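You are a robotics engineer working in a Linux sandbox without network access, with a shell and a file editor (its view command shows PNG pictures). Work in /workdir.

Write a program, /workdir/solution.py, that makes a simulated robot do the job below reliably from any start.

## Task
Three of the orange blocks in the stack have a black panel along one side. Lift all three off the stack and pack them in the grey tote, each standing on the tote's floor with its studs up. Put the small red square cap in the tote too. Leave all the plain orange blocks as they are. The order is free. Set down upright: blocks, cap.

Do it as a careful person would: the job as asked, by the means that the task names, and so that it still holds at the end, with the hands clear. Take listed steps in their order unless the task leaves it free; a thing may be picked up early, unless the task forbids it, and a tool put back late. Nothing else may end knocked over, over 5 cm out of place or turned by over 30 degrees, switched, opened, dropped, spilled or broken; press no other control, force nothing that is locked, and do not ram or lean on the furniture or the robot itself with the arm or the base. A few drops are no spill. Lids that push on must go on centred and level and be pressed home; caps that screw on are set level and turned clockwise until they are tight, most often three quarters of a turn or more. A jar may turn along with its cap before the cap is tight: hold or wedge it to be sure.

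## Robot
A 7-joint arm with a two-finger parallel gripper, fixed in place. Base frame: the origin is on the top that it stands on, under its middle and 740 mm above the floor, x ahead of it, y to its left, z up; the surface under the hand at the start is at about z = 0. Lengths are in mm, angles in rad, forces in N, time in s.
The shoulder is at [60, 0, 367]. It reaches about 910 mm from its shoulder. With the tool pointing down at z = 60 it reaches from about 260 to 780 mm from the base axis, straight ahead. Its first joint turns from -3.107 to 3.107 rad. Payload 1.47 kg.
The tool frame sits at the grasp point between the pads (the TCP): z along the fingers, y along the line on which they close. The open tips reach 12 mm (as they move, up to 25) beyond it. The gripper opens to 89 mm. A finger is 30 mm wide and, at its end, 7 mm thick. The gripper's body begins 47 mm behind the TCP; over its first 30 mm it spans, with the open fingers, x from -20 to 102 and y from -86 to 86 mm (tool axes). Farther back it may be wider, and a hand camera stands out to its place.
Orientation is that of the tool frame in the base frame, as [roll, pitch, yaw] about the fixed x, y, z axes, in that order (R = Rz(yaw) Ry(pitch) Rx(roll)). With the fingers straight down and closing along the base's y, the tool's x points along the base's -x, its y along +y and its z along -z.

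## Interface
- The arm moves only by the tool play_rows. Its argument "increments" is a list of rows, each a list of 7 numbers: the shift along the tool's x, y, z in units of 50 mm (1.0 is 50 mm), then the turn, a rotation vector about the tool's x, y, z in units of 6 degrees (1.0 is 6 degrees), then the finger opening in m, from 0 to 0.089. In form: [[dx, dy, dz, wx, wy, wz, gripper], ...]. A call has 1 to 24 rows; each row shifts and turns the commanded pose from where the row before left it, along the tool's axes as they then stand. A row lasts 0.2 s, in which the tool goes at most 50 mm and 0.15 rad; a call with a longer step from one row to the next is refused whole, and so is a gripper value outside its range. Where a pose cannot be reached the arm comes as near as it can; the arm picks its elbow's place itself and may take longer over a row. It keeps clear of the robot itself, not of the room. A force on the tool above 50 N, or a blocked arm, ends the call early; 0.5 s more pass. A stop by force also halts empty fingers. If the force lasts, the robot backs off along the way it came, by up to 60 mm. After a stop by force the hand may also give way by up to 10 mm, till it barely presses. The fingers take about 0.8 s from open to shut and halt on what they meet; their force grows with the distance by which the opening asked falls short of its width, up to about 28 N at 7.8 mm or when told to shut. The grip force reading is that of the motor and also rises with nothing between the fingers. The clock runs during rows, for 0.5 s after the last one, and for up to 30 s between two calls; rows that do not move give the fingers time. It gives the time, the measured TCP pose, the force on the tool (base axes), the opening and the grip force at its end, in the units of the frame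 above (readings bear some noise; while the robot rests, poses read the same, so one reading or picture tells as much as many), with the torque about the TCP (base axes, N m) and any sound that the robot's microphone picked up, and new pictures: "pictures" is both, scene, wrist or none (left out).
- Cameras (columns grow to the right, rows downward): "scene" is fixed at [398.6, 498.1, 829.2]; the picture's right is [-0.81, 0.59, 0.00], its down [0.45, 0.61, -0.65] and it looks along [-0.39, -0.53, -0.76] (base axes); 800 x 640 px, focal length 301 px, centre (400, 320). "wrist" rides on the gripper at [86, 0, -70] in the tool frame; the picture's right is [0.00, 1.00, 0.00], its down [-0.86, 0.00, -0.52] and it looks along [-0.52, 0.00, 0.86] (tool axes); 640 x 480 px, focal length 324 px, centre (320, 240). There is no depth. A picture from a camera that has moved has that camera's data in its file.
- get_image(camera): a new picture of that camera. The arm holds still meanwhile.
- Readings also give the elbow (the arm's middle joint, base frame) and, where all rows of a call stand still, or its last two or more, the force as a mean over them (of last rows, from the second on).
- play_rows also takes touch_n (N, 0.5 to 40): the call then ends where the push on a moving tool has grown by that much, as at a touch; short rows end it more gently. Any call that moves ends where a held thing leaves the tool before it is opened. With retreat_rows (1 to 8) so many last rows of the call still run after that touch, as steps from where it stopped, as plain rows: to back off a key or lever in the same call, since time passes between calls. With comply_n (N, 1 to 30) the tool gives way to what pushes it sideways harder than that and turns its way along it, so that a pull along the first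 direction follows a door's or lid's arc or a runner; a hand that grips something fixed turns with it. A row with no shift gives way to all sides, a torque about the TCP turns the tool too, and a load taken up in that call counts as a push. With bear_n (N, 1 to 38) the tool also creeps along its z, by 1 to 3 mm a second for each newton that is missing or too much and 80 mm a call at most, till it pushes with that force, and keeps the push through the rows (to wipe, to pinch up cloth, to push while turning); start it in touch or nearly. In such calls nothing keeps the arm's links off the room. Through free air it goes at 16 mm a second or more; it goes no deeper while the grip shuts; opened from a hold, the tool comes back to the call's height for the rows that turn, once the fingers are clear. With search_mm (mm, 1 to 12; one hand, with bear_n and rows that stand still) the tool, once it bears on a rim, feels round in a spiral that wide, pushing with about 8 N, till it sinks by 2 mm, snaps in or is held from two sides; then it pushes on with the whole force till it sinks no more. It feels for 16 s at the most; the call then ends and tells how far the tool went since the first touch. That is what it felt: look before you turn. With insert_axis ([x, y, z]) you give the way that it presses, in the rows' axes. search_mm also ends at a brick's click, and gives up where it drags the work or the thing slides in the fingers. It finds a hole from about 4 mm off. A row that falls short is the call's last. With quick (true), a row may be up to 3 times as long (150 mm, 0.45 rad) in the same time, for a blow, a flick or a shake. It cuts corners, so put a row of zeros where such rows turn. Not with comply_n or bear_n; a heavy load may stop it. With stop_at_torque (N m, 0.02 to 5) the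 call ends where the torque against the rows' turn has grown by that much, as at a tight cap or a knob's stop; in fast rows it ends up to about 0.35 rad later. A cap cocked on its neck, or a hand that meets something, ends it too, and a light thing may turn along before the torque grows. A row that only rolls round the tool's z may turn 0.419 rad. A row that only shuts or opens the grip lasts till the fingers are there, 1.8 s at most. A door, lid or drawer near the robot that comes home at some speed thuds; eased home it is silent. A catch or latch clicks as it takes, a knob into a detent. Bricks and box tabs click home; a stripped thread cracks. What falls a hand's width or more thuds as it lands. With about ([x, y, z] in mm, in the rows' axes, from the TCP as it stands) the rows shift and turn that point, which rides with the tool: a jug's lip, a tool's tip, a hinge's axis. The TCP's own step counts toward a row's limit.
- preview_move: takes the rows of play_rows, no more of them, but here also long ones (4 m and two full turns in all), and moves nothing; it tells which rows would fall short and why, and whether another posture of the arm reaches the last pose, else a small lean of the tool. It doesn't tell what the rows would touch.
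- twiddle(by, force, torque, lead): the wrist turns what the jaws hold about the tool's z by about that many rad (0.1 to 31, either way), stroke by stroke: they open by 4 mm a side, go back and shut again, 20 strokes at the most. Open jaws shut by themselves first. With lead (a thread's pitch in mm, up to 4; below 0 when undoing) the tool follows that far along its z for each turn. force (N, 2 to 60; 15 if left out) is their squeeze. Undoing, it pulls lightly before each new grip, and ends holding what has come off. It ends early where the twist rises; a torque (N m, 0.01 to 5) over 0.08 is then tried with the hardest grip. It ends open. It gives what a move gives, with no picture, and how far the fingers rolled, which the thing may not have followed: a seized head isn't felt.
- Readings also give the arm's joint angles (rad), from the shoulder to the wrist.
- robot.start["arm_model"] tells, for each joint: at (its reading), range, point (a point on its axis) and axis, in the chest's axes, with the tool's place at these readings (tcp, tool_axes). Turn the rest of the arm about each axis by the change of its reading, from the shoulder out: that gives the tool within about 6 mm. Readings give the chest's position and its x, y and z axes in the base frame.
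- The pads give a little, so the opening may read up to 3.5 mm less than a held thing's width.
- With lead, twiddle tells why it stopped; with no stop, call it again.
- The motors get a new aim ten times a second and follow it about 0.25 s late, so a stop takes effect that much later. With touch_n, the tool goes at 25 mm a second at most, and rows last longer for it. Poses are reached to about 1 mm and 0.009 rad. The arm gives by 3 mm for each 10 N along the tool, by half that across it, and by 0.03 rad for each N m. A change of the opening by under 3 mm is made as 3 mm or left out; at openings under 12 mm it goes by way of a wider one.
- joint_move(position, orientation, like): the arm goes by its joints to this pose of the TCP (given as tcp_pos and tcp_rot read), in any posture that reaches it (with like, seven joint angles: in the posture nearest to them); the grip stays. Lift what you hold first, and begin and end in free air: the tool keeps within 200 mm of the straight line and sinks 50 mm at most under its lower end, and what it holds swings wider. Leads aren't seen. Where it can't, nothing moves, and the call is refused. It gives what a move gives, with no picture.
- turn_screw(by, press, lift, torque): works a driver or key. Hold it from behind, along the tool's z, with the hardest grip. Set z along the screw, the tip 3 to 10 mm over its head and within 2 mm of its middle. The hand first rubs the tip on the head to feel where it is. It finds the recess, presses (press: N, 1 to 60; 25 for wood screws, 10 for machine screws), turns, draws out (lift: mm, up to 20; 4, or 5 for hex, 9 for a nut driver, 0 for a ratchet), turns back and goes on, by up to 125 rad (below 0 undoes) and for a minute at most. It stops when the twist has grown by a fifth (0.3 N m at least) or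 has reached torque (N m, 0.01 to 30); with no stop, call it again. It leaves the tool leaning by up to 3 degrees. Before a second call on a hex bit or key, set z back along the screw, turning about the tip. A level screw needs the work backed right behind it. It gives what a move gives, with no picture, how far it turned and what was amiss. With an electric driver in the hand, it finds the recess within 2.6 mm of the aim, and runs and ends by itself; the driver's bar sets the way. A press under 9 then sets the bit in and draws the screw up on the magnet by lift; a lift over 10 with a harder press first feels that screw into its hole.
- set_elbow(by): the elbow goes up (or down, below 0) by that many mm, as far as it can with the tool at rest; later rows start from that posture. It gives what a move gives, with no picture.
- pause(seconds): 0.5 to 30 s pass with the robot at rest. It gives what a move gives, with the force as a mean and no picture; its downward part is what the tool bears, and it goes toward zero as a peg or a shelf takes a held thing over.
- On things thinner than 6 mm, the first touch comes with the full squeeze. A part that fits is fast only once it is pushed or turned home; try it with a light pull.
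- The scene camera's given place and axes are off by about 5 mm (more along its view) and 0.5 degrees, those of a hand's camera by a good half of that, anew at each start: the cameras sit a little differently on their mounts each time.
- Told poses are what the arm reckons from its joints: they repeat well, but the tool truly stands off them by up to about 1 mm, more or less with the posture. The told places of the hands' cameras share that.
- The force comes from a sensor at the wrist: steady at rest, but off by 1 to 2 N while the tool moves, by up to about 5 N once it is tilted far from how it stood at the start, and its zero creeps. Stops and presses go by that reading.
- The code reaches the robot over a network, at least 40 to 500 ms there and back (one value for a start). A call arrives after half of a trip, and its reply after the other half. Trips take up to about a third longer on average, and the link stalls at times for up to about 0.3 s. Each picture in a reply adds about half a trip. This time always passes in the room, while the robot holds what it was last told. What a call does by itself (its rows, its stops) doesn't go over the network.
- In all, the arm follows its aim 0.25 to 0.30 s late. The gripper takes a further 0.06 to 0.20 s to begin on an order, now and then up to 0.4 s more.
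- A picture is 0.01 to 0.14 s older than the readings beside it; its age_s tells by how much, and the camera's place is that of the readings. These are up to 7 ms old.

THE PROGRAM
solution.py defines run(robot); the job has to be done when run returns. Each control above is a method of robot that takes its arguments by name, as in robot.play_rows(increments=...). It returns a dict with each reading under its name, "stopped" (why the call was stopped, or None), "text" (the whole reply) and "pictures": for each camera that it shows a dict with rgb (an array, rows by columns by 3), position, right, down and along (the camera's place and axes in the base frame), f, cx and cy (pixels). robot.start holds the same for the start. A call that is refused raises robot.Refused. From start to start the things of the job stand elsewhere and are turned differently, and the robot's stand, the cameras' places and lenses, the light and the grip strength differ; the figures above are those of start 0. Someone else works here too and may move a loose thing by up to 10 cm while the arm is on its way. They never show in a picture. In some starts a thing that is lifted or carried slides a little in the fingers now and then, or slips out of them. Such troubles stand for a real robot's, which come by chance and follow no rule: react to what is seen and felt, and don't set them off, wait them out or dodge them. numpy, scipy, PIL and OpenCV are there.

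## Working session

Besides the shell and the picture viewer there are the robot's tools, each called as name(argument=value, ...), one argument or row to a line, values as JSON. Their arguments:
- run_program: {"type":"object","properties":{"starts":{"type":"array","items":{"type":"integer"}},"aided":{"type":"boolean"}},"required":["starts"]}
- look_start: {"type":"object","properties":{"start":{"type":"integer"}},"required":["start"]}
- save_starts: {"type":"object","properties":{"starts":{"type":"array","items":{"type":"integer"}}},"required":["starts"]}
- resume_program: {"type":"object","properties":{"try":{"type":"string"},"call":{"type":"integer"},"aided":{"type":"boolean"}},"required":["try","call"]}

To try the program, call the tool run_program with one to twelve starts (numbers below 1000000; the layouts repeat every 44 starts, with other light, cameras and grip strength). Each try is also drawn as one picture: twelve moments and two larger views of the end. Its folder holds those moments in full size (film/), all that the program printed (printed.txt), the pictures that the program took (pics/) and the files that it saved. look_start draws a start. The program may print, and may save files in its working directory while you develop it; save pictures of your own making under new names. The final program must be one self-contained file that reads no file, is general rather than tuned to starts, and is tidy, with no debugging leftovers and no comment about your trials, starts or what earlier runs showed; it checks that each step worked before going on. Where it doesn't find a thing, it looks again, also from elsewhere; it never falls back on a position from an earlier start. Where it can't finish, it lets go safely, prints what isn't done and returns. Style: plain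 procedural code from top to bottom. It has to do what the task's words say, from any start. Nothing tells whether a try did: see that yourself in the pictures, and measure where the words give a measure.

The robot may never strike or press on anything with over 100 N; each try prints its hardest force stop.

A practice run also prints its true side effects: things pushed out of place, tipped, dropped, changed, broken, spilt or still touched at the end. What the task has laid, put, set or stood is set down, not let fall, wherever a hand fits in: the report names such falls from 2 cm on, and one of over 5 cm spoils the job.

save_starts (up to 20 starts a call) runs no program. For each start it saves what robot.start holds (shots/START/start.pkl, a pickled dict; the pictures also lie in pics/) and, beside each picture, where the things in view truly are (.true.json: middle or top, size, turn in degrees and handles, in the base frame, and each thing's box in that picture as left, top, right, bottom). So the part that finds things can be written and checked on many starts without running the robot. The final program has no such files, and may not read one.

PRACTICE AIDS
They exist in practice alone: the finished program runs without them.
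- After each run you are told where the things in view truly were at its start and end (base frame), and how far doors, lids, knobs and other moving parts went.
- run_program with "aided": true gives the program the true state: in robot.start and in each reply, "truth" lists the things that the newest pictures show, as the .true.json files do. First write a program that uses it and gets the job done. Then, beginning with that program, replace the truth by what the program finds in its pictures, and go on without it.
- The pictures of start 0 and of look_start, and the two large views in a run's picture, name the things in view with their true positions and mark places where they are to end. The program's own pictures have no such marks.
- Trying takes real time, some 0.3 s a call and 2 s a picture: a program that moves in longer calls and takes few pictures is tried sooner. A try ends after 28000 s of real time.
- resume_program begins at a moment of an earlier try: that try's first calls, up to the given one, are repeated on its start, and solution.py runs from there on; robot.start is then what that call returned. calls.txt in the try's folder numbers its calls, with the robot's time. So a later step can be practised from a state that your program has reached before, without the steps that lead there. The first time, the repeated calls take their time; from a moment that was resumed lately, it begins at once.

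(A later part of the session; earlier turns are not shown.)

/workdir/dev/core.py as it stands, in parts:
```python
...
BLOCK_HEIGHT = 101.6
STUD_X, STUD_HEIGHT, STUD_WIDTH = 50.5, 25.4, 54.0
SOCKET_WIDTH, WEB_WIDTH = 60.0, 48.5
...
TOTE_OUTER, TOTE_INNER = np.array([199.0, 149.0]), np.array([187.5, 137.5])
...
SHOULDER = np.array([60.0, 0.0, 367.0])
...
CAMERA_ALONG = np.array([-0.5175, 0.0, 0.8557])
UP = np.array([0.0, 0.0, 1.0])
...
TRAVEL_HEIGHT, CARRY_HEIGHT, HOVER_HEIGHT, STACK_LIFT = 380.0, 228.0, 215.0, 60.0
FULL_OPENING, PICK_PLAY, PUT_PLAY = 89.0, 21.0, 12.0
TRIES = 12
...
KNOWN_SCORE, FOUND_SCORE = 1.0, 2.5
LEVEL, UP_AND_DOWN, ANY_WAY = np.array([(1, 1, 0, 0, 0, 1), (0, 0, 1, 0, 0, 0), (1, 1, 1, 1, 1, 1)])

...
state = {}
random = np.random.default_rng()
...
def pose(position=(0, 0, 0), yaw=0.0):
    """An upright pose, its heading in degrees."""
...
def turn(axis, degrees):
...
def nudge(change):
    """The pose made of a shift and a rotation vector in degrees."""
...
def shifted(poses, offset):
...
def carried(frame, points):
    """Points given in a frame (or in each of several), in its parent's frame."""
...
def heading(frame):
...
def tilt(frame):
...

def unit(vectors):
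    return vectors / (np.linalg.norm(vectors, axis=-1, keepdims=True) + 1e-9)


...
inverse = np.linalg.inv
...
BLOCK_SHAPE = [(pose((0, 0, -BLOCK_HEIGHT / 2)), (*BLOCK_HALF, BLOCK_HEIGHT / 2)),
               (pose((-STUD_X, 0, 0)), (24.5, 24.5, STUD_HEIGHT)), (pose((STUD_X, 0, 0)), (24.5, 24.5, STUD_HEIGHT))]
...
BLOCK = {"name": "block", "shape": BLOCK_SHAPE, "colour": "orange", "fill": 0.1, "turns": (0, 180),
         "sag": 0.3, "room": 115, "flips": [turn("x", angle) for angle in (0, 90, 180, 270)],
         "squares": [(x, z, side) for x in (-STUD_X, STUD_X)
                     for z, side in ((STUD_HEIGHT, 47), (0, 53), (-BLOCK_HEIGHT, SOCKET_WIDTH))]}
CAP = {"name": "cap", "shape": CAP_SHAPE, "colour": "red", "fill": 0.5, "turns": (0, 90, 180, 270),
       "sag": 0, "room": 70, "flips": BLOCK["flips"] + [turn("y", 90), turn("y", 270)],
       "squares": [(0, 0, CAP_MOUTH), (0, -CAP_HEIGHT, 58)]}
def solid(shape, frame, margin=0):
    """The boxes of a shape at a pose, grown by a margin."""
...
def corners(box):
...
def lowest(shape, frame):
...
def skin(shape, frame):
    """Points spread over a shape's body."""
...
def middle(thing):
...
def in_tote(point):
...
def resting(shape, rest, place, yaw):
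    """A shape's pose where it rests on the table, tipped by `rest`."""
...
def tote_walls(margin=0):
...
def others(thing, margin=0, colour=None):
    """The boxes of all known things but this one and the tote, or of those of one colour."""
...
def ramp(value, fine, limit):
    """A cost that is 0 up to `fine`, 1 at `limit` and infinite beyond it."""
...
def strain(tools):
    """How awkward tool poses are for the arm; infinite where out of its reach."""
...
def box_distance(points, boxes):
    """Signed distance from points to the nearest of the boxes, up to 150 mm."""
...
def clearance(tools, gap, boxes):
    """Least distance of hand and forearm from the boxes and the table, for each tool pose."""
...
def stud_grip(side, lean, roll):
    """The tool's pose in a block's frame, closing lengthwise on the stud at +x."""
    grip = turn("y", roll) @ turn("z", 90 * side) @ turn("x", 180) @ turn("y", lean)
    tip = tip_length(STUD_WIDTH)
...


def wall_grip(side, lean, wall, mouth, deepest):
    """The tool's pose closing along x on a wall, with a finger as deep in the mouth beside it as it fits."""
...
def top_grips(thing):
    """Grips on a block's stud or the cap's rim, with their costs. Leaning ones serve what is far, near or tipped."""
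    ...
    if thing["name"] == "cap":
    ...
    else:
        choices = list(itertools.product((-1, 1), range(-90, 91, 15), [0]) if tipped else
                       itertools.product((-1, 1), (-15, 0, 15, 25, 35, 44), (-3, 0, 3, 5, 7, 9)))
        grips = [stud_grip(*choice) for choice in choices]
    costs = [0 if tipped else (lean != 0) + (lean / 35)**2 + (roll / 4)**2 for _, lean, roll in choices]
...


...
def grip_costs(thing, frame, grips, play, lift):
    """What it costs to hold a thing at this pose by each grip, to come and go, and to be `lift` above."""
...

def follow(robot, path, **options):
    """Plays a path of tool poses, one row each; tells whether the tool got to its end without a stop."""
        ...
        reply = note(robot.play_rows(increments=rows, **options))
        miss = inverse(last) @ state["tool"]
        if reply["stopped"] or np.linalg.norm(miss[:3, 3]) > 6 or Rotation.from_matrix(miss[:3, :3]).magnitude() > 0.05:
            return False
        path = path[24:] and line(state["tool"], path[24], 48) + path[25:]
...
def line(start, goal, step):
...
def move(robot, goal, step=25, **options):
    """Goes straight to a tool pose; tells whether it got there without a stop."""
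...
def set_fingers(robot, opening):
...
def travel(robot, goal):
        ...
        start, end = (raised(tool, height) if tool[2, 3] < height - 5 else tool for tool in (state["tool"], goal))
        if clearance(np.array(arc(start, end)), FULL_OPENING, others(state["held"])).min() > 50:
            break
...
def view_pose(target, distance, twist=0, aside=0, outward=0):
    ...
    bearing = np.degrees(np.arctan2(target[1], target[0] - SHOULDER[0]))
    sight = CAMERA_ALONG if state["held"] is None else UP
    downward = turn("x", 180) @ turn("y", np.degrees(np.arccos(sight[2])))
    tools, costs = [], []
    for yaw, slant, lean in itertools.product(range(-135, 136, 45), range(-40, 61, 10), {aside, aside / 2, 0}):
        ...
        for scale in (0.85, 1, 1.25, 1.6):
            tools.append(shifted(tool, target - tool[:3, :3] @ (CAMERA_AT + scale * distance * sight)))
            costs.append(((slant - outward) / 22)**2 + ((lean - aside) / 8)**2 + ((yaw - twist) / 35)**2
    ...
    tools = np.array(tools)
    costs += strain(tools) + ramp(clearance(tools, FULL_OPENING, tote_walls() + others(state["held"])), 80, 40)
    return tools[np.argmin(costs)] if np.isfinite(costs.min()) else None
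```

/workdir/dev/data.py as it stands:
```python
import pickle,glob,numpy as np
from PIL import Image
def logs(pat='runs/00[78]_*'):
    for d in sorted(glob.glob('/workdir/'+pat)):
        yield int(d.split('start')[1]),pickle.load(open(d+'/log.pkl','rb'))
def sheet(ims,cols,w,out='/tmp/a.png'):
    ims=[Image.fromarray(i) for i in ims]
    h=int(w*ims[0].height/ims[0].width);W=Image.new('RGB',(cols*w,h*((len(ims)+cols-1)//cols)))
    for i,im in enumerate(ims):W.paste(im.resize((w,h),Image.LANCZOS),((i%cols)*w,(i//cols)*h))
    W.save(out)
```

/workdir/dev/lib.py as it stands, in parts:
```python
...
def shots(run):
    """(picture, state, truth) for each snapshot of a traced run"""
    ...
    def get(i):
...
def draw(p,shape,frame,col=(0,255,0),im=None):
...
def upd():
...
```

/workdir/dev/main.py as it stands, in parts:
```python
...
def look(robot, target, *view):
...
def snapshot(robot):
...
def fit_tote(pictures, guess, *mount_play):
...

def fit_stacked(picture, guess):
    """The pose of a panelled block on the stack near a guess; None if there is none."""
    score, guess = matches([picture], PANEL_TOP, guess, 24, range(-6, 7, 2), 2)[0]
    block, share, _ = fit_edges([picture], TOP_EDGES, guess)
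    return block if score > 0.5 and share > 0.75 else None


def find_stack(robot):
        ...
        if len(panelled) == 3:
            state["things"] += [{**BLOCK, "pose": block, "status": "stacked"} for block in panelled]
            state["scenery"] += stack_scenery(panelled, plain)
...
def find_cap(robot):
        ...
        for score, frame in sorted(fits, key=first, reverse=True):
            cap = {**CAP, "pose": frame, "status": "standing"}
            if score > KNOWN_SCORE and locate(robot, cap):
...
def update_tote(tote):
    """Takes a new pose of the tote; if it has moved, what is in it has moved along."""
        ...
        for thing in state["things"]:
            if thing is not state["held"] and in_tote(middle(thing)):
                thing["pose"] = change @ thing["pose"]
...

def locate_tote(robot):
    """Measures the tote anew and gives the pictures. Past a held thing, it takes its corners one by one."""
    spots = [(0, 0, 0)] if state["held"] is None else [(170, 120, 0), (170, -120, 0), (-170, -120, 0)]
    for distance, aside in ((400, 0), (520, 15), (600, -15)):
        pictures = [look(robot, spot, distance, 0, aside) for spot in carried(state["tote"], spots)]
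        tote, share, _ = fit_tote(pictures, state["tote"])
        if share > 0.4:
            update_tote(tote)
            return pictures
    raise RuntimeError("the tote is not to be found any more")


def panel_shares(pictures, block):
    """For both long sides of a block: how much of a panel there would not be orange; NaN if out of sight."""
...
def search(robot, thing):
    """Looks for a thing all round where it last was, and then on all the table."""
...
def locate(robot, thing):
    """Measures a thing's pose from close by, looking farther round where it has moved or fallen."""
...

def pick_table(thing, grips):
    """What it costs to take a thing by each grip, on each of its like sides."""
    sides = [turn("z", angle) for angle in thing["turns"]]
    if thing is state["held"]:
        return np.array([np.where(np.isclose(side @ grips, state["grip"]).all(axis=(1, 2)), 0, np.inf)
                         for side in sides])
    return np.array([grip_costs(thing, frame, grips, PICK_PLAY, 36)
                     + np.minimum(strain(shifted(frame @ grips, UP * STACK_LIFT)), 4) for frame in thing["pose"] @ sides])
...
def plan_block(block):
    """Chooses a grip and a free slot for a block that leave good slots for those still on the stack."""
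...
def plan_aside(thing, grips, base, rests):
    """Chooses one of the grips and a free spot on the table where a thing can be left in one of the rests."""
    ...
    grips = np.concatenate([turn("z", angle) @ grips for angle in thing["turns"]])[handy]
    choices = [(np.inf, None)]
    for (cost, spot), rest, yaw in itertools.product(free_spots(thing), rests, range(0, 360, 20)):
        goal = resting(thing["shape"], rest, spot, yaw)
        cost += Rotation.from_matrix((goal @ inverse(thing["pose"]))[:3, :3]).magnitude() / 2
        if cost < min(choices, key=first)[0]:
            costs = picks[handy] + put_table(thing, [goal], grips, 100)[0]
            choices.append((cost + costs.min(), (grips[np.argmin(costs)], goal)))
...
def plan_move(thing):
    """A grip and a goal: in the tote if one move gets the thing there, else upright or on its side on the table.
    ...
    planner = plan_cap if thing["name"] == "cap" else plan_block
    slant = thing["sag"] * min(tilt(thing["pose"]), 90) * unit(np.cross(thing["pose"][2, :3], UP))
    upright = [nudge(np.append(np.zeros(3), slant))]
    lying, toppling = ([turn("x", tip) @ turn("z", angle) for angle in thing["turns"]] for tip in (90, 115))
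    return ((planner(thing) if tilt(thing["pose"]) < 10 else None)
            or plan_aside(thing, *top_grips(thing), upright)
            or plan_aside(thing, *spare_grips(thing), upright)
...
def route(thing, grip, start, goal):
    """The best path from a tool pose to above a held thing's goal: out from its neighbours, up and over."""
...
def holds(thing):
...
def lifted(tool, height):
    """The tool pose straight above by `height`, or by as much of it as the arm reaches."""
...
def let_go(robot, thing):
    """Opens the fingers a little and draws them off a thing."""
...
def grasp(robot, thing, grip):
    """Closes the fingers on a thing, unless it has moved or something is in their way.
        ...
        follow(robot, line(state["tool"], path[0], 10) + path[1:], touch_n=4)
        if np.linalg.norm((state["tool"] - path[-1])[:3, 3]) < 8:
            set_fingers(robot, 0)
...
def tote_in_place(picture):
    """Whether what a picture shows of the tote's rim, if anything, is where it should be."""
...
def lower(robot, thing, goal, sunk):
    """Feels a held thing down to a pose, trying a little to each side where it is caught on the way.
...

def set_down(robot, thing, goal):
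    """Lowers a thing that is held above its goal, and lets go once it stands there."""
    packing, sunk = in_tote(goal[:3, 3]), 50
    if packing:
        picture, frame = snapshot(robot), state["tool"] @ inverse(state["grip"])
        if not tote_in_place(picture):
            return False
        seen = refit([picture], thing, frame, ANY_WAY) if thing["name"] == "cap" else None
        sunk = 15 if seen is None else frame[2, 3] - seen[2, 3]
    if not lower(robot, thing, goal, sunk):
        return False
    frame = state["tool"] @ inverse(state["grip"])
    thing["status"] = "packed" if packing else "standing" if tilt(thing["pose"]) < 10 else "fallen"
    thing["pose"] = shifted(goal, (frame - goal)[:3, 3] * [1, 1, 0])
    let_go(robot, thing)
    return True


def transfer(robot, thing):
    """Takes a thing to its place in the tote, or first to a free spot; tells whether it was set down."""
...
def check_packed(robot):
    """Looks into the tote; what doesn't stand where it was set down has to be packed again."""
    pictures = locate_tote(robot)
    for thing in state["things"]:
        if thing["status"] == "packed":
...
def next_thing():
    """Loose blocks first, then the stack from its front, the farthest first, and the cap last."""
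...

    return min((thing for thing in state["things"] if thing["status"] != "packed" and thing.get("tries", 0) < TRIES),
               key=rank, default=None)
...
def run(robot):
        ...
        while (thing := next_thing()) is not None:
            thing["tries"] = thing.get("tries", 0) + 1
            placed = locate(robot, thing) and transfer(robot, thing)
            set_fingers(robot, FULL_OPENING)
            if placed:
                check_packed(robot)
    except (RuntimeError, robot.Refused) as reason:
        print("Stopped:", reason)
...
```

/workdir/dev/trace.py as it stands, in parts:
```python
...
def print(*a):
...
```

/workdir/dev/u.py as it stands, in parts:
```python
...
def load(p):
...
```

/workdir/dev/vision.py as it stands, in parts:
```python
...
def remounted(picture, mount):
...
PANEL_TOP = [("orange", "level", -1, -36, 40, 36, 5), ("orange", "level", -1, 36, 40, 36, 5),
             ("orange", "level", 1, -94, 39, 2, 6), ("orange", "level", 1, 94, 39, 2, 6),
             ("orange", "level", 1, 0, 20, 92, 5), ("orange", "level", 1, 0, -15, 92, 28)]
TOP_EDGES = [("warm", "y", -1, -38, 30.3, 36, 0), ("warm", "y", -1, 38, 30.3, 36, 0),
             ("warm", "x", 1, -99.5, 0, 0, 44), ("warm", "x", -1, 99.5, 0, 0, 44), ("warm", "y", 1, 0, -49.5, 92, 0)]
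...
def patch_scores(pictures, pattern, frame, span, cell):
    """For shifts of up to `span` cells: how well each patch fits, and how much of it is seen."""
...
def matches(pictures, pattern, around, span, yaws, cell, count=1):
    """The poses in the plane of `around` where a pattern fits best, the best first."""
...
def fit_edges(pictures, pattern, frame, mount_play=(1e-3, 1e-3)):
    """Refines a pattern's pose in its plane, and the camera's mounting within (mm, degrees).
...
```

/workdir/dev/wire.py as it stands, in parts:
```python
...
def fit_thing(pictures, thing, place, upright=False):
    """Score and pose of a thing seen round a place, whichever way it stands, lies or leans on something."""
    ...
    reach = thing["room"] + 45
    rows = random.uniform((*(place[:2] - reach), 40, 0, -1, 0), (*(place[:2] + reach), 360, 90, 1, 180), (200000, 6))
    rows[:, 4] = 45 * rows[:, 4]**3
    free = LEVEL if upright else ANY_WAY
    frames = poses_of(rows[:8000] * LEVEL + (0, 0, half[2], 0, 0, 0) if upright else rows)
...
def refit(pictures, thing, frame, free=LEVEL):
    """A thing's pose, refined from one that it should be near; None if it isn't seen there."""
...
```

```bash
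cd /workdir/dev; grep -nE "fit_stacked|grasp|STOP" ../runs/031_start58/log.txt | cut -c1-200 | head -20; cat > t25.py <<'E'
exec(open("lib.py").read())
g=shots('031_start58')
ims=[]
for i in (14,15):
    p=g(i); 
    print(i,state['tool'][:3,3],state['gap'],[(t['name'],t['centre'],t['tilt'],t['yaw']) for t in state['truth'] if 'star' in t['name']])
    th=[t for t in state['things'] if t['status']=='stacked']
    print([t['pose'][:3,3] for t in th])
    ims.append(p['rgb'])
sheet(ims,2,480)
E
python3 t25.py
```

```text
2:37 c18 fit_stacked(pic8 <344.9 571.8 260.6 h176.0 t0>) -> <348.5 573.2 260.6 h177.3 t0> gap 88.7 [0.0s]
9:54 c22 fit_stacked(pic10 <348.5 573.2 260.6 h177.3 t0>) -> <348.2 573.3 260.6 h177.3 t0> gap 88.7 [0.0s]
13:66 c26 grasp( block:stacked<348.2 573.3 260.6 h177.3 t0> <-50.5 0.0 23.5 h-90.0 t180>) -> True gap 53.3 [0.0s]
14:   STOP 27 [398.1, 570.5, 353.8] 0.0 [-0.4, 0.3, -0.1] stopped in row 6: the held thing left the tool; the commanded pose is  []
16:75 c31 fit_stacked(pic11 <348.2 573.3 260.6 h177.3 t0>) -> <351.7 574.5 260.6 h177.4 t0> gap 88.4 [0.0s]
20:87 c35 grasp( block:stacked<351.7 574.5 260.6 h177.4 t0> <-50.5 0.0 23.5 h-90.0 t180>) -> True gap 53.3 [0.0s]
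22:   STOP 40 [486.7, 177.2, 146.7] 48.1 [-0.3, 0.5, -1.7] stopped in row 11: the force on the tool changed by as much as was ask []
26:127 c49 fit_stacked(pic14 <144.1 582.9 260.6 h177.3 t0>) -> <121.8 583.2 260.6 h177.7 t0> gap 88.7 [0.0s]
29:   STOP 52 [71.3, 585.4, 303.1] 74.9 [-0.5, -0.3, 1.2] stopped in row 7: the force on the tool changed by as much as was aske []
30:141 c55 grasp( block:stacked<121.8 583.2 260.6 h177.7 t0> <50.5 0.0 23.5 h-90.0 t180>) -> False gap 65.5 [0.0s]
31:146 c59 fit_stacked(pic15 <121.8 583.2 260.6 h177.7 t0>) -> <139.7 583.4 260.6 h177.3 t0> gap 88.7 [0.0s]
35:158 c63 grasp( block:stacked<139.7 583.4 260.6 h177.3 t0> <50.5 0.0 23.5 h-90.0 t180>) -> True gap 53.3 [0.0s]
37:   STOP 68 [363.7, 203.4, 139.7] 50.8 [-0.2, -0.2, -1.9] stopped in row 12: the force on the tool changed by as much as was ask []
42:193 c77 fit_stacked(pic18 <353.4 676.3 260.6 h177.3 t0>) -> <353.2 676.2 260.6 h177.5 t0> gap 88.7 [0.0s]
46:204 c81 grasp( block:stacked<353.2 676.2 260.6 h177.5 t0> <-50.5 -0.7 27.8 h-90.0 t155>) -> True gap 53.3 [0.0s]
48:   STOP 87 [440.8, 60.8, 139.2] 51.7 [-0.3, 0.7, -1.7] stopped in row 12: the force on the tool changed by as much as was ask []
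59:268 c101 grasp( cap:standing<834.2 272.4 94.0 h102.2 t0> <39.0 -0.3 -12.5 h-90.0 t145>) -> True gap 7.9 [0.2s]
62:   STOP 105 [499.3, 39.8, 189.8] 7.9 [0.5, -0.7, 0.2] stopped in row 6: the force on the tool changed by as much as was aske []
14 [138.  545.9 415.9] 88.7 [('star block', [142.0, 583.0, 222.0], 0, -92.0), ('star block', [535.0, 159.0, 68.0], 0, 68.0), ('star block', [353.0, 676.0, 222.0], 0, -93.0)]
[array([353.42, 676.28, 260.6 ]), array([144.07, 582.87, 260.6 ])]
15 [118.  546.1 416. ] 88.7 [('star block', [140.0, 584.0, 222.0], 0, -93.0), ('star block', [535.0, 159.0, 68.0], 0, 68.0), ('star block', [353.0, 676.0, 222.0], 0, -93.0)]
[array([353.42, 676.28, 260.6 ]), array([121.83, 583.18, 260.6 ])]
```

View /tmp/a.png

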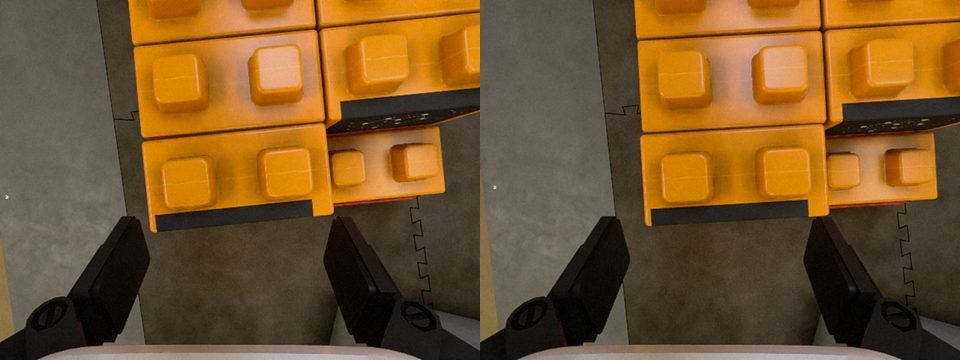

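```bash
cd /workdir/dev; cat > t25.py <<'E'
exec(open("lib.py").read())
g=shots('031_start58')
p=g(14);upd()
th=[t for t in state['things'] if t['status']=='stacked'][1]
ms=matches([p], PANEL_TOP, th['pose'], 24, range(-6, 7, 2), 2)
for s,f in ms: print(round(s,3),f[:2,3],heading(f))
fits,seen=patch_scores([p],PANEL_TOP,th['pose'],12,2)
print(fits[:,12,::2]);
print(fit_edges([p],TOP_EDGES,ms[0][1])[:2])
print(fit_edges([p],TOP_EDGES,th['pose'])[:2])
print(refit([p],th,th['pose']))
o=np.nan_to_num(p['orange'],nan=0.5)
sheet([p['rgb'],np.uint8(np.dstack([o]*3)*255)],2,480)
E
python3 t25.py
```

```text
0.812 [128.09 583.63] 177.29112119532465
0.811 [128.1  585.07] 179.29112119532465
0.807 [130.12 584.02] 175.29112119532465
0.806 [126.08 582.47] -178.70887880467535
0.788 [126.1  581.84] -176.70887880467535
0.753 [143.84 580.88] 173.29112119532468
0.746 [145.75 580.59] 171.29112119532468
[[ 0.61  0.66  0.72  0.77  0.84  0.95  1.    1.    1.    1.    1.    1.    1.  ]
 [ 1.    1.    1.    1.    1.    1.    1.    1.    1.    1.    1.    1.    0.92]
 [ 0.29  0.29  0.24  0.14  0.14  0.14  0.14  0.1   0.05  0.52  0.99 -0.34 -1.  ]
 [-1.   -1.   -1.   -1.   -1.   -1.   -0.06  0.14  0.    0.    0.    0.    0.  ]
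 [ 1.    1.    1.    1.    1.    1.    1.    1.    0.99  0.97  0.95  0.93  0.91]
 [ 0.96  0.97  0.98  0.99  0.99  1.    1.    1.    1.    0.97  0.93  0.89  0.84]]
(array([[ -1.  ,  -0.04,   0.  , 121.83],
       [  0.04,  -1.  ,   0.  , 583.18],
       [  0.  ,   0.  ,   1.  , 260.6 ],
       [  0.  ,   0.  ,   0.  ,   1.  ]]), np.float64(0.7719298245614035))
(array([[ -1.  ,  -0.04,   0.  , 142.26],
       [  0.04,  -1.  ,   0.  , 582.45],
       [  0.  ,   0.  ,   1.  , 260.6 ],
       [  0.  ,   0.  ,   0.  ,   1.  ]]), np.float64(1.0))
[[ -1.    -0.04   0.   141.65]
 [  0.04  -1.     0.   582.63]
 [  0.     0.     1.   260.6 ]
 [  0.     0.     0.     1.  ]]
```

View /tmp/a.png

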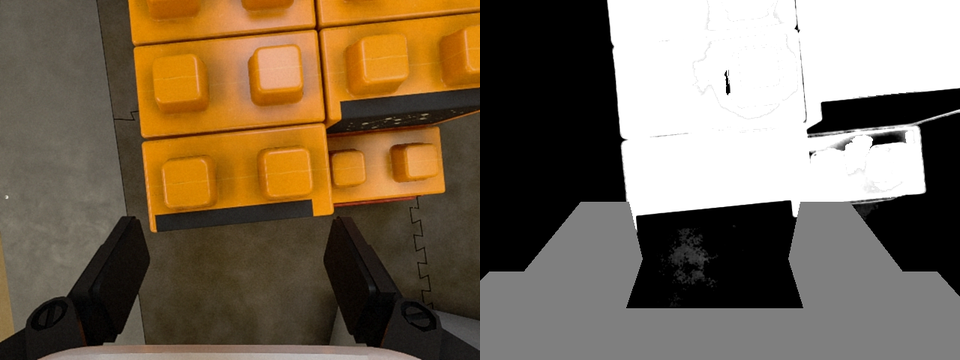

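```bash
cd /workdir/dev; for f in core main wire; do cp $f.py ${f}_v4.py; done; cat > ed.py <<'E'
def sub(f, *pairs):
    s = open(f).read()
    for a, b in zip(pairs[::2], pairs[1::2]):
        assert s.count(a) == 1, (f, a, s.count(a))
        s = s.replace(a, b)
    open(f, 'w').write(s)
def func(f, name, new):
    import re
    s = open(f).read()
    m = re.search(r'^def ' + name + r'\(.*?(?=\n\n\n|\n?\Z)', s, re.S | re.M)
    s = s[:m.start()] + new.strip('\n') + s[m.end():] if new else s[:m.start()] + s[m.end() + 3:]
    open(f, 'w').write(s)
E
cat > /tmp/e.py <<'E'
import sys; sys.path.insert(0,'/workdir/dev')
from ed import *
func('main.py','fit_stacked','''
def fit_stacked(picture, guess):
    """The pose of a panelled block on the stack near a guess; None if there is none."""
    score, match = matches([picture], PANEL_TOP, guess, 24, range(-6, 7, 2), 2)[0]
    block, share, _ = max((fit_edges([picture], TOP_EDGES, start) for start in (guess, match)), key=lambda fit: fit[1])
    return block if score > 0.5 and share > 0.8 else None
''')
func('main.py','locate_tote','''
def locate_tote(robot):
    """Measures the tote anew and gives the picture."""
    for distance, aside in ((400, 0), (520, 15), (600, -15)):
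        picture = look(robot, state["tote"][:3, 3], distance, 0, aside)
        tote, share, _ = fit_tote([picture], state["tote"])
        if share > 0.4:
            update_tote(tote)
            return picture
    raise RuntimeError("the tote is not to be found any more")
''')
func('main.py','pick_table','''
def pick_table(thing, grips):
    """What it costs to take a thing by each grip, on each of its like sides."""
    sides = [thing["pose"] @ turn("z", angle) for angle in thing["turns"]]
    return np.array([grip_costs(thing, side, grips, PICK_PLAY, 36)
                     + np.minimum(strain(shifted(side @ grips, UP * STACK_LIFT)), 4) for side in sides])
''')
sub('main.py',
'if thing is not state["held"] and in_tote(middle(thing)):','if in_tote(middle(thing)):',
'    pictures = locate_tote(robot)\n','    pictures = [locate_tote(robot)]\n',
'''    choices = [(np.inf, None)]
    for (cost, spot)''','''    choices, boxes = [(np.inf, None)], tote_walls() + others(thing)
    for (cost, spot)''',
'''magnitude() / 2
''','''magnitude() / 2
        cost += 4 * ramp(box_distance(skin(thing["shape"], goal), boxes).min(), 100, 20)
''',
'''    slant = thing["sag"] * min(tilt(thing["pose"]), 90) * unit(np.cross(thing["pose"][2, :3], UP))
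    upright = [nudge(np.append(np.zeros(3), slant))]
''','''    grips, base = top_grips(thing)
    hinge = grips[0, :3, 1]
    slant = thing["sag"] * min(tilt(thing["pose"]), 90) * unit(np.cross(thing["pose"][2, :3], UP)) @ hinge
    upright = [nudge(np.append(np.zeros(3), slant * hinge))]
''',
'or plan_aside(thing, *top_grips(thing), upright)','or plan_aside(thing, grips, base, upright)',
'{**BLOCK, "pose": block, "status": "stacked"} for','{**BLOCK, "pose": block, "status": "stacked", "tries": 0} for',
'{**CAP, "pose": frame, "status": "standing"}','{**CAP, "pose": frame, "status": "standing", "tries": 0}',
'thing.get("tries", 0) < TRIES','thing["tries"] < TRIES',
'''            thing["tries"] = thing.get("tries", 0) + 1
            placed = locate(robot, thing) and transfer(robot, thing)
            set_fingers(robot, FULL_OPENING)
            if placed:
                check_packed(robot)
''','''            plan = locate(robot, thing) and plan_move(thing)
            thing["tries"] += 1 if plan else TRIES // 3
            if plan:
                transfer(robot, thing, *plan)
                set_fingers(robot, FULL_OPENING)
                check_packed(robot)
''')
func('main.py','transfer','''
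def carry(robot, thing, path):
    """Takes a held thing along a path; tells whether it came to its end."""
    if holds(thing):
        follow(robot, line(state["tool"], path[0], 48) + path[1:])
    return holds(thing) and distance_to(path[-1]) < 20


def put_back(robot, thing, path):
    """Returns a held thing along the path that it came by, and leaves it where it was."""
    here = np.argmin([distance_to(tool) for tool in path])
    if carry(robot, thing, path[here::-1]) and lower(robot, thing, thing["pose"], 50):
        let_go(robot, thing)
    if holds(thing):
        raise RuntimeError(f"there is no way to set the {thing['name']} down in its place")


def transfer(robot, thing, grip, goal):
    """Moves a thing to a goal. Where something is in its way, it is put back, and a spot on the table is ruled out."""
    clear = lifted(thing["pose"] @ grip, max(CARRY_HEIGHT - lowest(thing["shape"], thing["pose"]), STACK_LIFT))
    path = route(thing, grip, clear, goal)
    missed_before, thing["missed"] = thing.get("missed"), not grasp(robot, thing, grip)
    if thing["missed"]:
        if missed_before:
            thing["status"] = "fallen"
        return
    move(robot, clear, 12)
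    if carry(robot, thing, path):
        set_down(robot, thing, goal)
    if holds(thing):
        put_back(robot, thing, [clear] + path)
        if not in_tote(goal[:3, 3]):
            state["scenery"].append({"shape": thing["shape"], "colour": "grey", "pose": goal})
''')
func('main.py','set_down','''
def set_down(robot, thing, goal):
    """Lowers a thing that is held above its goal, and lets go only if it comes to stand there."""
    packing, sunk = in_tote(goal[:3, 3]), 50
    if packing:
        picture, frame = snapshot(robot), state["tool"] @ inverse(state["grip"])
        if not tote_in_place(picture):
            return
        seen = refit([picture], thing, frame, ANY_WAY) if thing["name"] == "cap" else None
        sunk = 15 if seen is None else frame[2, 3] - seen[2, 3]
    if lower(robot, thing, goal, sunk):
        frame = state["tool"] @ inverse(state["grip"])
        thing["status"] = "packed" if packing else "standing" if tilt(thing["pose"]) < 10 else "fallen"
        thing["pose"] = shifted(goal, (frame - goal)[:3, 3] * [1, 1, 0])
        let_go(robot, thing)
''')
sub('main.py','if np.linalg.norm((state["tool"] - path[-1])[:3, 3]) < 8:','if distance_to(path[-1]) < 8:')
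sub('core.py',
'''    sight = CAMERA_ALONG if state["held"] is None else UP
    downward = turn("x", 180) @ turn("y", np.degrees(np.arccos(sight[2])))
''','''    downward = turn("x", 180) @ turn("y", np.degrees(np.arccos(CAMERA_ALONG[2])))
''','scale * distance * sight','scale * distance * CAMERA_ALONG',
'tote_walls() + others(state["held"])), 80, 40)','tote_walls() + others(None)), 80, 40)',
'FULL_OPENING, others(state["held"])).min() > 50','FULL_OPENING, others(None)).min() > 50',
'''def follow(robot''','''def distance_to(tool):
    return np.linalg.norm((tool - state["tool"])[:3, 3])


def follow(robot''',
'''        miss = inverse(last) @ state["tool"]
        if reply["stopped"] or np.linalg.norm(miss[:3, 3]) > 6 or Rotation.from_matrix(miss[:3, :3]).magnitude() > 0.05:
''','''        if reply["stopped"] or distance_to(last) > 6 or turned(last, state["tool"]) > 0.05:
''',
'''def unit(''','''def turned(one, other):
    """The angle between two poses."""
    return Rotation.from_matrix(one[:3, :3].T @ other[:3, :3]).magnitude()


def unit(''',
'''LEVEL, UP_AND_DOWN, ANY_WAY = np.array([(1, 1, 0, 0, 0, 1), (0, 0, 1, 0, 0, 0), (1, 1, 1, 1, 1, 1)])''',
'''LEVEL, ANY_WAY = np.array([(1, 1, 0, 0, 0, 1), (1, 1, 1, 1, 1, 1)])''',
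'''        choices = list(itertools.product((-1, 1), range(-90, 91, 15), [0]) if tipped else
                       itertools.product((-1, 1), (-15, 0, 15, 25, 35, 44), (-3, 0, 3, 5, 7, 9)))
''','''        sides = (0, 2) if abs(thing["pose"][2, 0]) > 0.7 else (-1, 1)
        choices = list(itertools.product(sides, range(-90, 91, 15), [0]) if tipped else
                       itertools.product(sides, (-15, 0, 15, 25, 35, 44), (-3, 0, 3, 5, 7, 9)))
''',
'''"""The tool's pose in a block's frame, closing lengthwise on the stud at +x."""''',
'''"""The tool's pose in a block's frame, closing on the stud at +x: lengthwise for an odd side, else crosswise."""''')
sub('main.py','cost += Rotation.from_matrix((goal @ inverse(thing["pose"]))[:3, :3]).magnitude() / 2','cost += turned(goal, thing["pose"]) / 2')
sub('wire.py','''    rows[:, 4] = 45 * rows[:, 4]**3
''','''    rows[:, 4] = 45 * rows[:, 4]**3 + random.choice((0, 90), len(rows), p=(0.85, 0.15))
''','(200000, 6)','(230000, 6)')
E
python3 /tmp/e.py; cat t22.py; cat > t25.py <<'E'
exec(open("lib.py").read())
g=shots('031_start56')
S=[g(i) for i in range(5)]
for a in (28,32,41):
    P=[g(i) for i in range(a,a+4)];upd()
    state['survey']=S
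    th=[t for t in state['things'] if t['status']=='fallen'][0]
    s,f=fit_thing(P,th,np.array([368,126,150.]))
    print(s,f,carried(f,[(0,0,-38)]),panel_shares(P,f))
th['pose']=f
pl=plan_move(th);print(pl)
sheet([draw(p,BLOCK_SHAPE,f) for p in P],2,400)
E
python3 t25.py
```

```text
# global fits from logs
exec(open("lib.py").read())
import re,sys,warnings,time
warnings.simplefilter('ignore')
_p=polish;EV=[]
def polish(*a):
    r=_p(*a);EV.append(round(float(r[0]),1));return r
seen=set()
def test(name,P,b,place):
    T=min([t for t in state['truth'] if ('block' if b['name']=='block' else 'cap marker') in t['name']],key=lambda t:np.linalg.norm(place-t['centre']),default=None)
    if T is None or (name,tuple(T['centre'])) in seen: return
    seen.add((name,tuple(T['centre'])))
    t0=time.time();mi,f=fit_thing(P,b,place);c=carried(f,[(0,0,-38.2 if b['name']=='block' else -47)])[0]
    T=min(state['truth'],key=lambda t:np.linalg.norm(c-t.get('centre',0)))
    print(name,b['name'],'tote' if in_tote(place) else '',(c-T['centre']).round().astype(int),round(tilt(f)),T['tilt'],sorted(EV[-len(b["flips"]):])[:-3:-1],f'{time.time()-t0:.0f}s')
for d in sorted(glob.glob('/workdir/runs/'+sys.argv[1])):
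    if not os.path.exists(d+'/log.txt'): continue
    name=os.path.basename(d);g=shots(name)
    if name<'026' and name>'025':
        P=[g(g.n+i) for i in (-5,-4,-3,-2)];g(g.n-1);upd();b=[t for t in state['things'] if t['status']=='fallen'][0]
        test(name,P,b,middle(b) if name[-2:]!='45' else np.array([792,-60,60.]))
    for l in open(d+'/log.txt'):
        m=re.search(r'fit_(?:thing|wires)\(\[pic(\d+) pic\d+ pic\d+ pic\d+\] \w+:(\w+)<(\S+) (\S+) [^>]*> \[([^]]*)\]',l)
        if not m: continue
        P=[g(int(m[1])+i) for i in range(4)];upd()
        b=min((t for t in state['things'] if t['status']==m[2]),key=lambda t:np.hypot(t['pose'][0,3]-float(m[3]),t['pose'][1,3]-float(m[4])))
        test(name,P,b,np.array(m[5].split(),float))
7.390056179360232 [[ -0.     0.92  -0.4  344.38]
 [ -0.01  -0.4   -0.92  82.99]
 [ -1.     0.     0.01 104.99]
 [  0.     0.     0.     1.  ]] [[359.52 117.84 104.74]] [0.36 1.  ]
6.805635304787808 [[  0.     0.92  -0.39 345.39]
 [  0.01  -0.39  -0.92  83.47]
 [ -1.    -0.    -0.01 106.75]
 [  0.     0.     0.     1.  ]] [[360.36 118.39 106.97]] [0.51 1.  ]
8.120805413892265 [[  0.01   0.91  -0.41 344.37]
 [  0.    -0.41  -0.91  83.84]
 [ -1.     0.    -0.   104.09]
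 [  0.     0.     0.     1.  ]] [[359.78 118.58 104.22]] [0.26 0.99]
None
```

View /tmp/a.png

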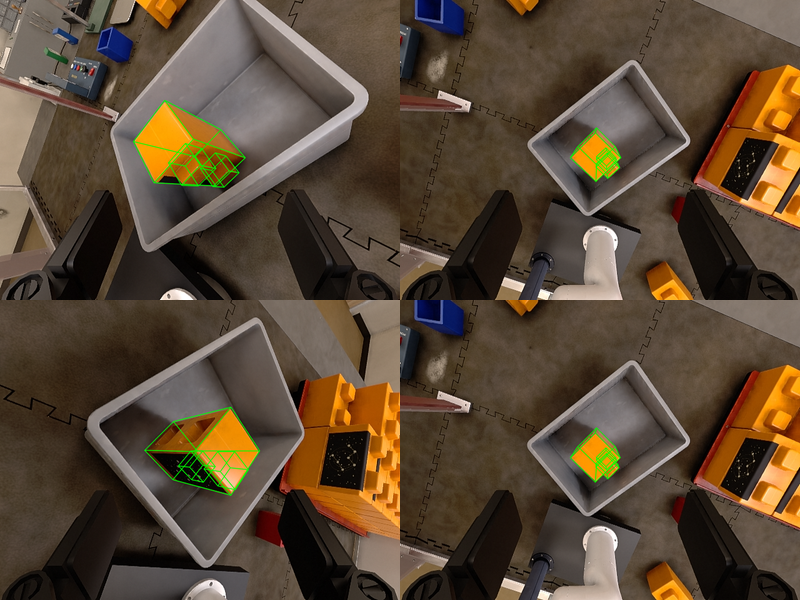

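```bash
cd /workdir/dev; cat > t25.py <<'E'
exec(open("lib.py").read())
g=shots('031_start56')
S=[g(i) for i in range(5)]
g(44);upd();state['survey']=S
th=[t for t in state['things'] if t['status']=='fallen'][0]
th['pose']=pose((344.4,83.5,105),-113.5)@turn('y',90)
print(th['pose'])
gr,b=top_grips(th)
print(pick_table(th,gr))
T=th['pose']@turn('z',180)@gr
print(strain(T));print(clearance(T,75,tote_walls()));print(T[:,2,2]); print(T[:,:3,3][[0,1,2,12,13,-1]])
E
python3 t25.py
```

```text
[[ -0.     0.92  -0.4  344.4 ]
 [ -0.    -0.4   -0.92  83.5 ]
 [ -1.     0.     0.   105.  ]
 [  0.     0.     0.     1.  ]]
[[inf inf inf inf inf inf inf inf inf inf inf inf inf inf inf inf inf inf inf inf inf inf inf inf inf inf]
 [inf inf inf inf inf inf inf inf inf inf inf inf inf inf inf inf inf inf inf inf inf inf inf inf inf inf]]
[ inf  inf  inf  inf  inf  inf  inf  inf 0.85 1.2   inf  inf  inf  inf  inf  inf 0.73 0.05 0.02 0.15  inf  inf  inf  inf  inf  inf]
[  40.37   34.29   23.39    4.34  -16.04  -32.18  -32.99  -32.18  -30.5   -75.5  -120.2  -149.53 -175.47 -175.47 -149.53 -120.2   -75.5   -30.5   -32.18  -32.99  -32.18  -16.04    4.34   23.39
   34.29   40.37]
[-1.   -0.97 -0.87 -0.71 -0.5  -0.26 -0.    0.26  0.5   0.71  0.87  0.97  1.    1.    0.97  0.87  0.71  0.5   0.26 -0.   -0.26 -0.5  -0.71 -0.87 -0.97 -1.  ]
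[[337.82  68.37 177.47]
 [335.76  63.62 173.88]
 [334.24  60.14 169.03]
 [337.82  68.37 133.53]
 [337.82  68.37 133.53]
 [337.82  68.37 177.47]]
```

```bash
cd /workdir/dev; nproc; cat > t26.py <<'E'
# feasibility of recovery plans over random fall places
exec(open("lib.py").read())
import sys,warnings,collections
from multiprocessing import Pool
warnings.simplefilter('ignore')
def job(name):
    rng=np.random.default_rng(int(name.split('start')[1]));out=[]
    g=shots(name);S=[g(i) for i in range(5)];g(10);upd();state['survey']=[remounted(p,state['mount']) for p in S]
    if len(state['things'])<4: return []
    for t in state['things']: t['tries']=0
    while (th:=next_thing()) is not None:
        pl=plan_move(th)
        if pl is None: break
        grip,goal=pl;home=th['pose'];slot=th.get('slot')
        clear=lifted(th["pose"] @ grip, max(CARRY_HEIGHT - lowest(th["shape"], th["pose"]), STACK_LIFT))
        path=np.array(route(th,grip,clear,goal))@inverse(grip)
        n=0
        for _ in range(200):
            if n>=(3 if th['name']=='block' else 6): break
            f=path[int(rng.random()**1.5*len(path))]
            kind=rng.choice(['up','lie','down','end'],p=[.25,.5,.15,.1])
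            rest={'up':np.eye(4),'lie':turn('x',rng.choice([-90,90])),'down':turn('x',180),'end':turn('y',90)}[kind]
            place=f[:3,3]*[1,1,0]+[*rng.normal(0,70,2),0]
            p=resting(th['shape'],rest,place,heading(f)+rng.normal(0,25))
            if in_tote(place): p=shifted(p,UP*(4 if th['name']=='block' else 131))
            if box_distance(np.vstack([skin(th['shape'],p)]+[corners(b) for b in solid(th['shape'],p)]),tote_walls(2)+others(th)).min()<-0.5: continue
            L=carried(inverse(state['tote']),skin(th['shape'],p));ins=np.all(np.abs(L[:,:2])<TOTE_INNER,axis=1)
            if ins.any() and not ins.all(): continue
            n+=1;th.update(pose=p,status='fallen');steps=0
            for steps in range(1,6):
                q=plan_move(th)
                if q is None or in_tote(q[1][:3,3]): break
                e=q[1];t=tilt(e)
                if t<45: e=pose((*e[:2,3],-lowest(th['shape'],np.eye(4))),heading(e))
                elif t>100: 
                    k=unit(np.cross(e[:3,2],UP));R=nudge(np.append(np.zeros(3),k*(t-90)))@pose();R[:3,:3]=R[:3,:3]@e[:3,:3]
                    e=resting(th['shape'],R,(e@th['shape'][0][0])[:3,3],0)
                th['pose']=e
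            out.append((name,th['name'],kind,'tote' if in_tote(place) else 'table',q is not None,steps,p,
                        round(np.linalg.norm((place-SHOULDER)[:2])),round(box_distance(skin(th['shape'],p),tote_walls()+others(th)).min())))
        if not in_tote(goal[:3,3]): break
        th.update(pose=goal,status='packed')
        if slot: th['slot']=slot
    return out
names=[os.path.basename(d) for pat in sys.argv[1:] for d in sorted(glob.glob('/workdir/runs/'+pat))]
with Pool(4) as P: R=sum(P.map(job,names,1),[])
pickle.dump(R,open('/tmp/feas.pkl','wb'))
C=collections.defaultdict(list)
for r in R: C[r[1:4]].append(r)
for k in sorted(C): print(*k,sum(r[4] for r in C[k]),'/',len(C[k]),'steps',np.mean([r[5] for r in C[k] if r[4]]).round(1),[(r[7],r[8],r[5]) for r in C[k] if not r[4]][:9])
E
time OMP_NUM_THREADS=1 python3 t26.py '031*' '024*'
```

```text
2
block down table 13 / 14 steps 3.0 [(826, 22, 1)]
block down tote 1 / 1 steps 3.0 []
block end table 16 / 24 steps 2.0 [(669, 17, 1), (695, 32, 1), (698, 4, 1), (434, 14, 1), (726, 63, 1), (290, 10, 1), (736, 104, 1), (590, 7, 1)]
block end tote 5 / 6 steps 2.0 [(682, 8, 1)]
block lie table 32 / 51 steps 2.0 [(775, 48, 1), (397, 40, 1), (477, 25, 1), (719, 55, 1), (289, 22, 1), (402, 33, 1), (816, 108, 1), (269, 10, 1), (286, 19, 1)]
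block lie tote 3 / 6 steps 2.3 [(440, 0, 1), (361, 17, 1), (348, 4, 1)]
block up table 36 / 38 steps 1.0 [(866, 8, 1), (878, 27, 1)]
block up tote 10 / 10 steps 1.0 []
cap down table 12 / 13 steps 3.2 [(907, 66, 1)]
cap down tote 7 / 7 steps 3.3 []
cap end table 4 / 5 steps 2.2 [(772, 69, 1)]
cap end tote 2 / 2 steps 2.0 []
cap lie table 39 / 41 steps 2.1 [(843, 123, 1), (726, 2, 1)]
cap lie tote 7 / 7 steps 2.0 []
cap up table 23 / 23 steps 1.0 []
cap up tote 4 / 4 steps 1.0 []
real	2m36.658s
user	5m5.770s
sys	0m0.332s
```

```bash
cd /workdir/dev; cat > t27.py <<'E'
exec(open("lib.py").read())
import sys
R=pickle.load(open('/tmp/feas.pkl','rb'))
ims=[]
for r in [r for r in R if not r[4] and r[1]=='block' and r[2] in sys.argv[1:]][:24]:
    g=shots(r[0]);g(10);upd()
    im=np.full((300,300,3),255,np.uint8);c=r[6][:3,3]*0.6+np.array([150,0,0])
    P=lambda p:np.int32(np.stack([150-(p[...,1]-c[1])*.3,150-(p[...,0]-c[0])*.3],-1))
    def poly(b,col,t=-1):
        h=cv2.convexHull(P(corners(b)));cv2.fillConvexPoly(im,h,col) if t<0 else cv2.polylines(im,[h],1,col)
    for s in state['scenery'][::-1]+state['things']:
        for b in solid(s['shape'],s['pose']): poly(b,{'grey':(150,150,150),'red':(220,60,60),'orange':(250,190,90)}[s['colour']])
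    for b in tote_walls(): poly(b,(60,60,60))
    for b in solid(BLOCK_SHAPE,r[6]): poly(b,(30,90,220))
    cv2.circle(im,tuple(int(v) for v in P(SHOULDER)),3,(0,0,0),-1);cv2.putText(im,f'{r[7]} {r[8]}',(3,15),0,.5,(0,0,0));im[0]=0;im[:,0]=0
    ims.append(im)
sheet(ims,6,200)
E
python3 t27.py lie
```

```text
(no output)
```

View /tmp/a.png

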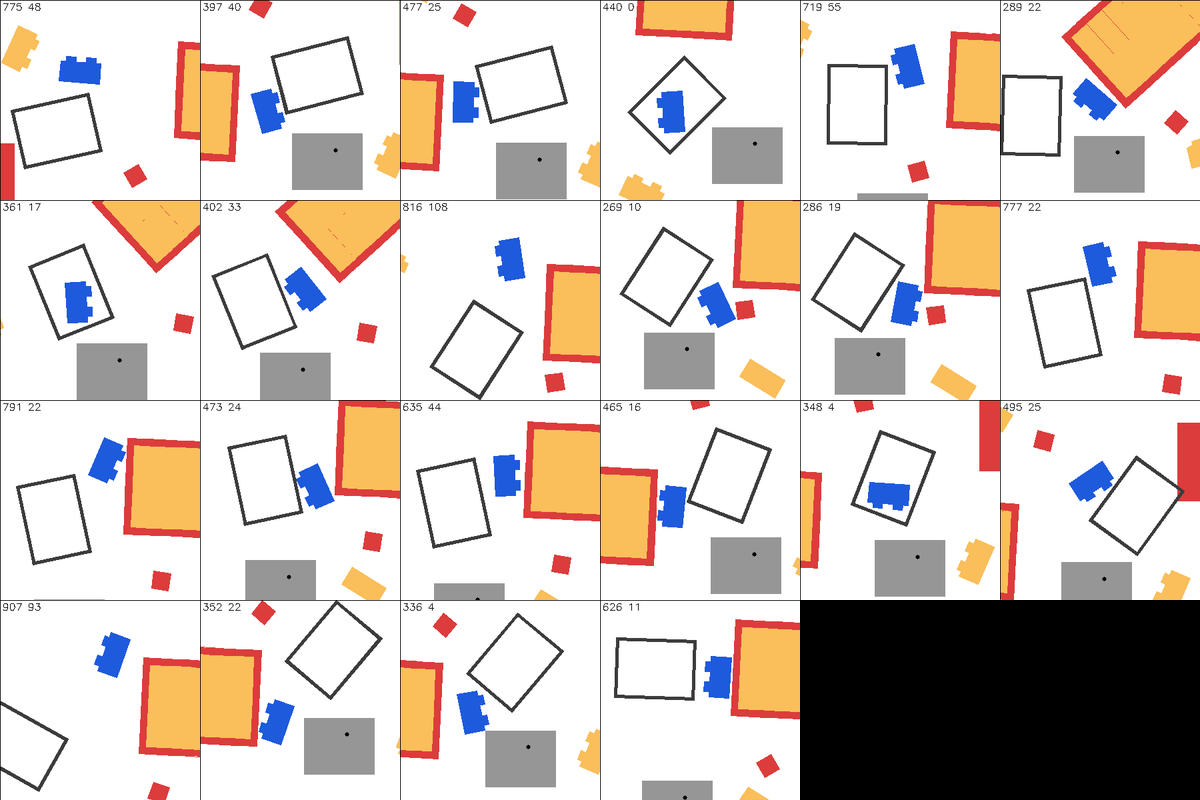

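```bash
cd /workdir/dev; cat > t28.py <<'E'
# sample lying-block cases -> /tmp/lie.pkl
exec(open("lib.py").read())
import sys,warnings,copy
warnings.simplefilter('ignore')
out=[]
for d in sorted(glob.glob('/workdir/runs/031*')+glob.glob('/workdir/runs/024*')+glob.glob('/workdir/runs/026*')):
    name=os.path.basename(d);rng=np.random.default_rng(int(name.split('start')[1]))
    g=shots(name);g(10);upd()
    for t in state['things']: t['tries']=0
    while (th:=next_thing()) is not None and th['name']=='block':
        pl=plan_block(th)
        if pl is None: break
        grip,goal=pl
        clear=lifted(th["pose"] @ grip, STACK_LIFT)
        path=np.array(route(th,grip,clear,goal))@inverse(grip);n=0
        for _ in range(200):
            if n>=4: break
            f=path[int(rng.random()**1.5*len(path))]
            place=f[:3,3]*[1,1,0]+[*rng.normal(0,60,2),0]
            p=resting(th['shape'],turn('x',rng.choice([-90,90])),place,heading(f)+rng.normal(0,20))
            if in_tote(place): p=shifted(p,UP*4)
            if box_distance(np.vstack([skin(th['shape'],p)]+[corners(b) for b in solid(th['shape'],p)]),tote_walls(2)+others(th)).min()<-0.5: continue
            L=carried(inverse(state['tote']),skin(th['shape'],p));ins=np.all(np.abs(L[:,:2])<TOTE_INNER,axis=1)
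            if ins.any() and not ins.all(): continue
            n+=1;th.update(pose=p,status='fallen');out.append((name,copy.deepcopy(dict(state))))
        th.update(pose=goal,status='packed')
pickle.dump(out,open('/tmp/lie.pkl','wb'));print(len(out))
E
python3 t28.py; cat > t29.py <<'E'
exec(open("lib.py").read())
import collections,warnings
warnings.simplefilter('ignore')
C=collections.Counter();bad=[]
under=turn("x", 180) @ pose((0, 0, BLOCK_HEIGHT))
for name,st in pickle.load(open('/tmp/lie.pkl','rb')):
    state.update(st);th=[t for t in state['things'] if t['status']=='fallen'][0];k='none'
    if np.isfinite(pick_table(th,top_grips(th)[0])).any(): k='top'
    else:
        for m in (45,55,65,72,78):
            G=np.array([under@wall_grip(s,l,WEB_WIDTH,STUD_WIDTH,STUD_HEIGHT) for s in (-1,1) for l in ([-45,-30,-15,0,15,30,45] if m==45 else [-m,m])])
            if np.isfinite(pick_table(th,G)).any(): k=f'web{m}';break
    w='tote' if in_tote(middle(th)) else 'table'
    C[w,k]+=1
    if k=='none': bad.append((name,'block','lie',w,False,1,th['pose'],round(np.linalg.norm((middle(th)-SHOULDER)[:2])),0))
print(sorted(C.items()));pickle.dump(bad[::2],open('/tmp/feas.pkl','wb'));print(sorted(b[7] for b in bad if b[3]=='table'))
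E
python3 t29.py; python3 t27.py lie
```

```text
261
[(('table', 'none'), 52), (('table', 'top'), 135), (('table', 'web45'), 2), (('table', 'web55'), 4), (('table', 'web65'), 2), (('table', 'web72'), 6), (('table', 'web78'), 6), (('tote', 'none'), 15), (('tote', 'top'), 27), (('tote', 'web45'), 2), (('tote', 'web65'), 2), (('tote', 'web72'), 4), (('tote', 'web78'), 4)]
[203, 284, 305, 305, 315, 316, 327, 344, 363, 364, 373, 379, 391, 433, 451, 453, 456, 456, 457, 460, 460, 465, 489, 493, 502, 515, 543, 557, 570, 634, 645, 648, 655, 660, 668, 675, 693, 697, 706, 713, 719, 720, 749, 756, 759, 763, 808, 810, 818, 820, 823, 832]
```

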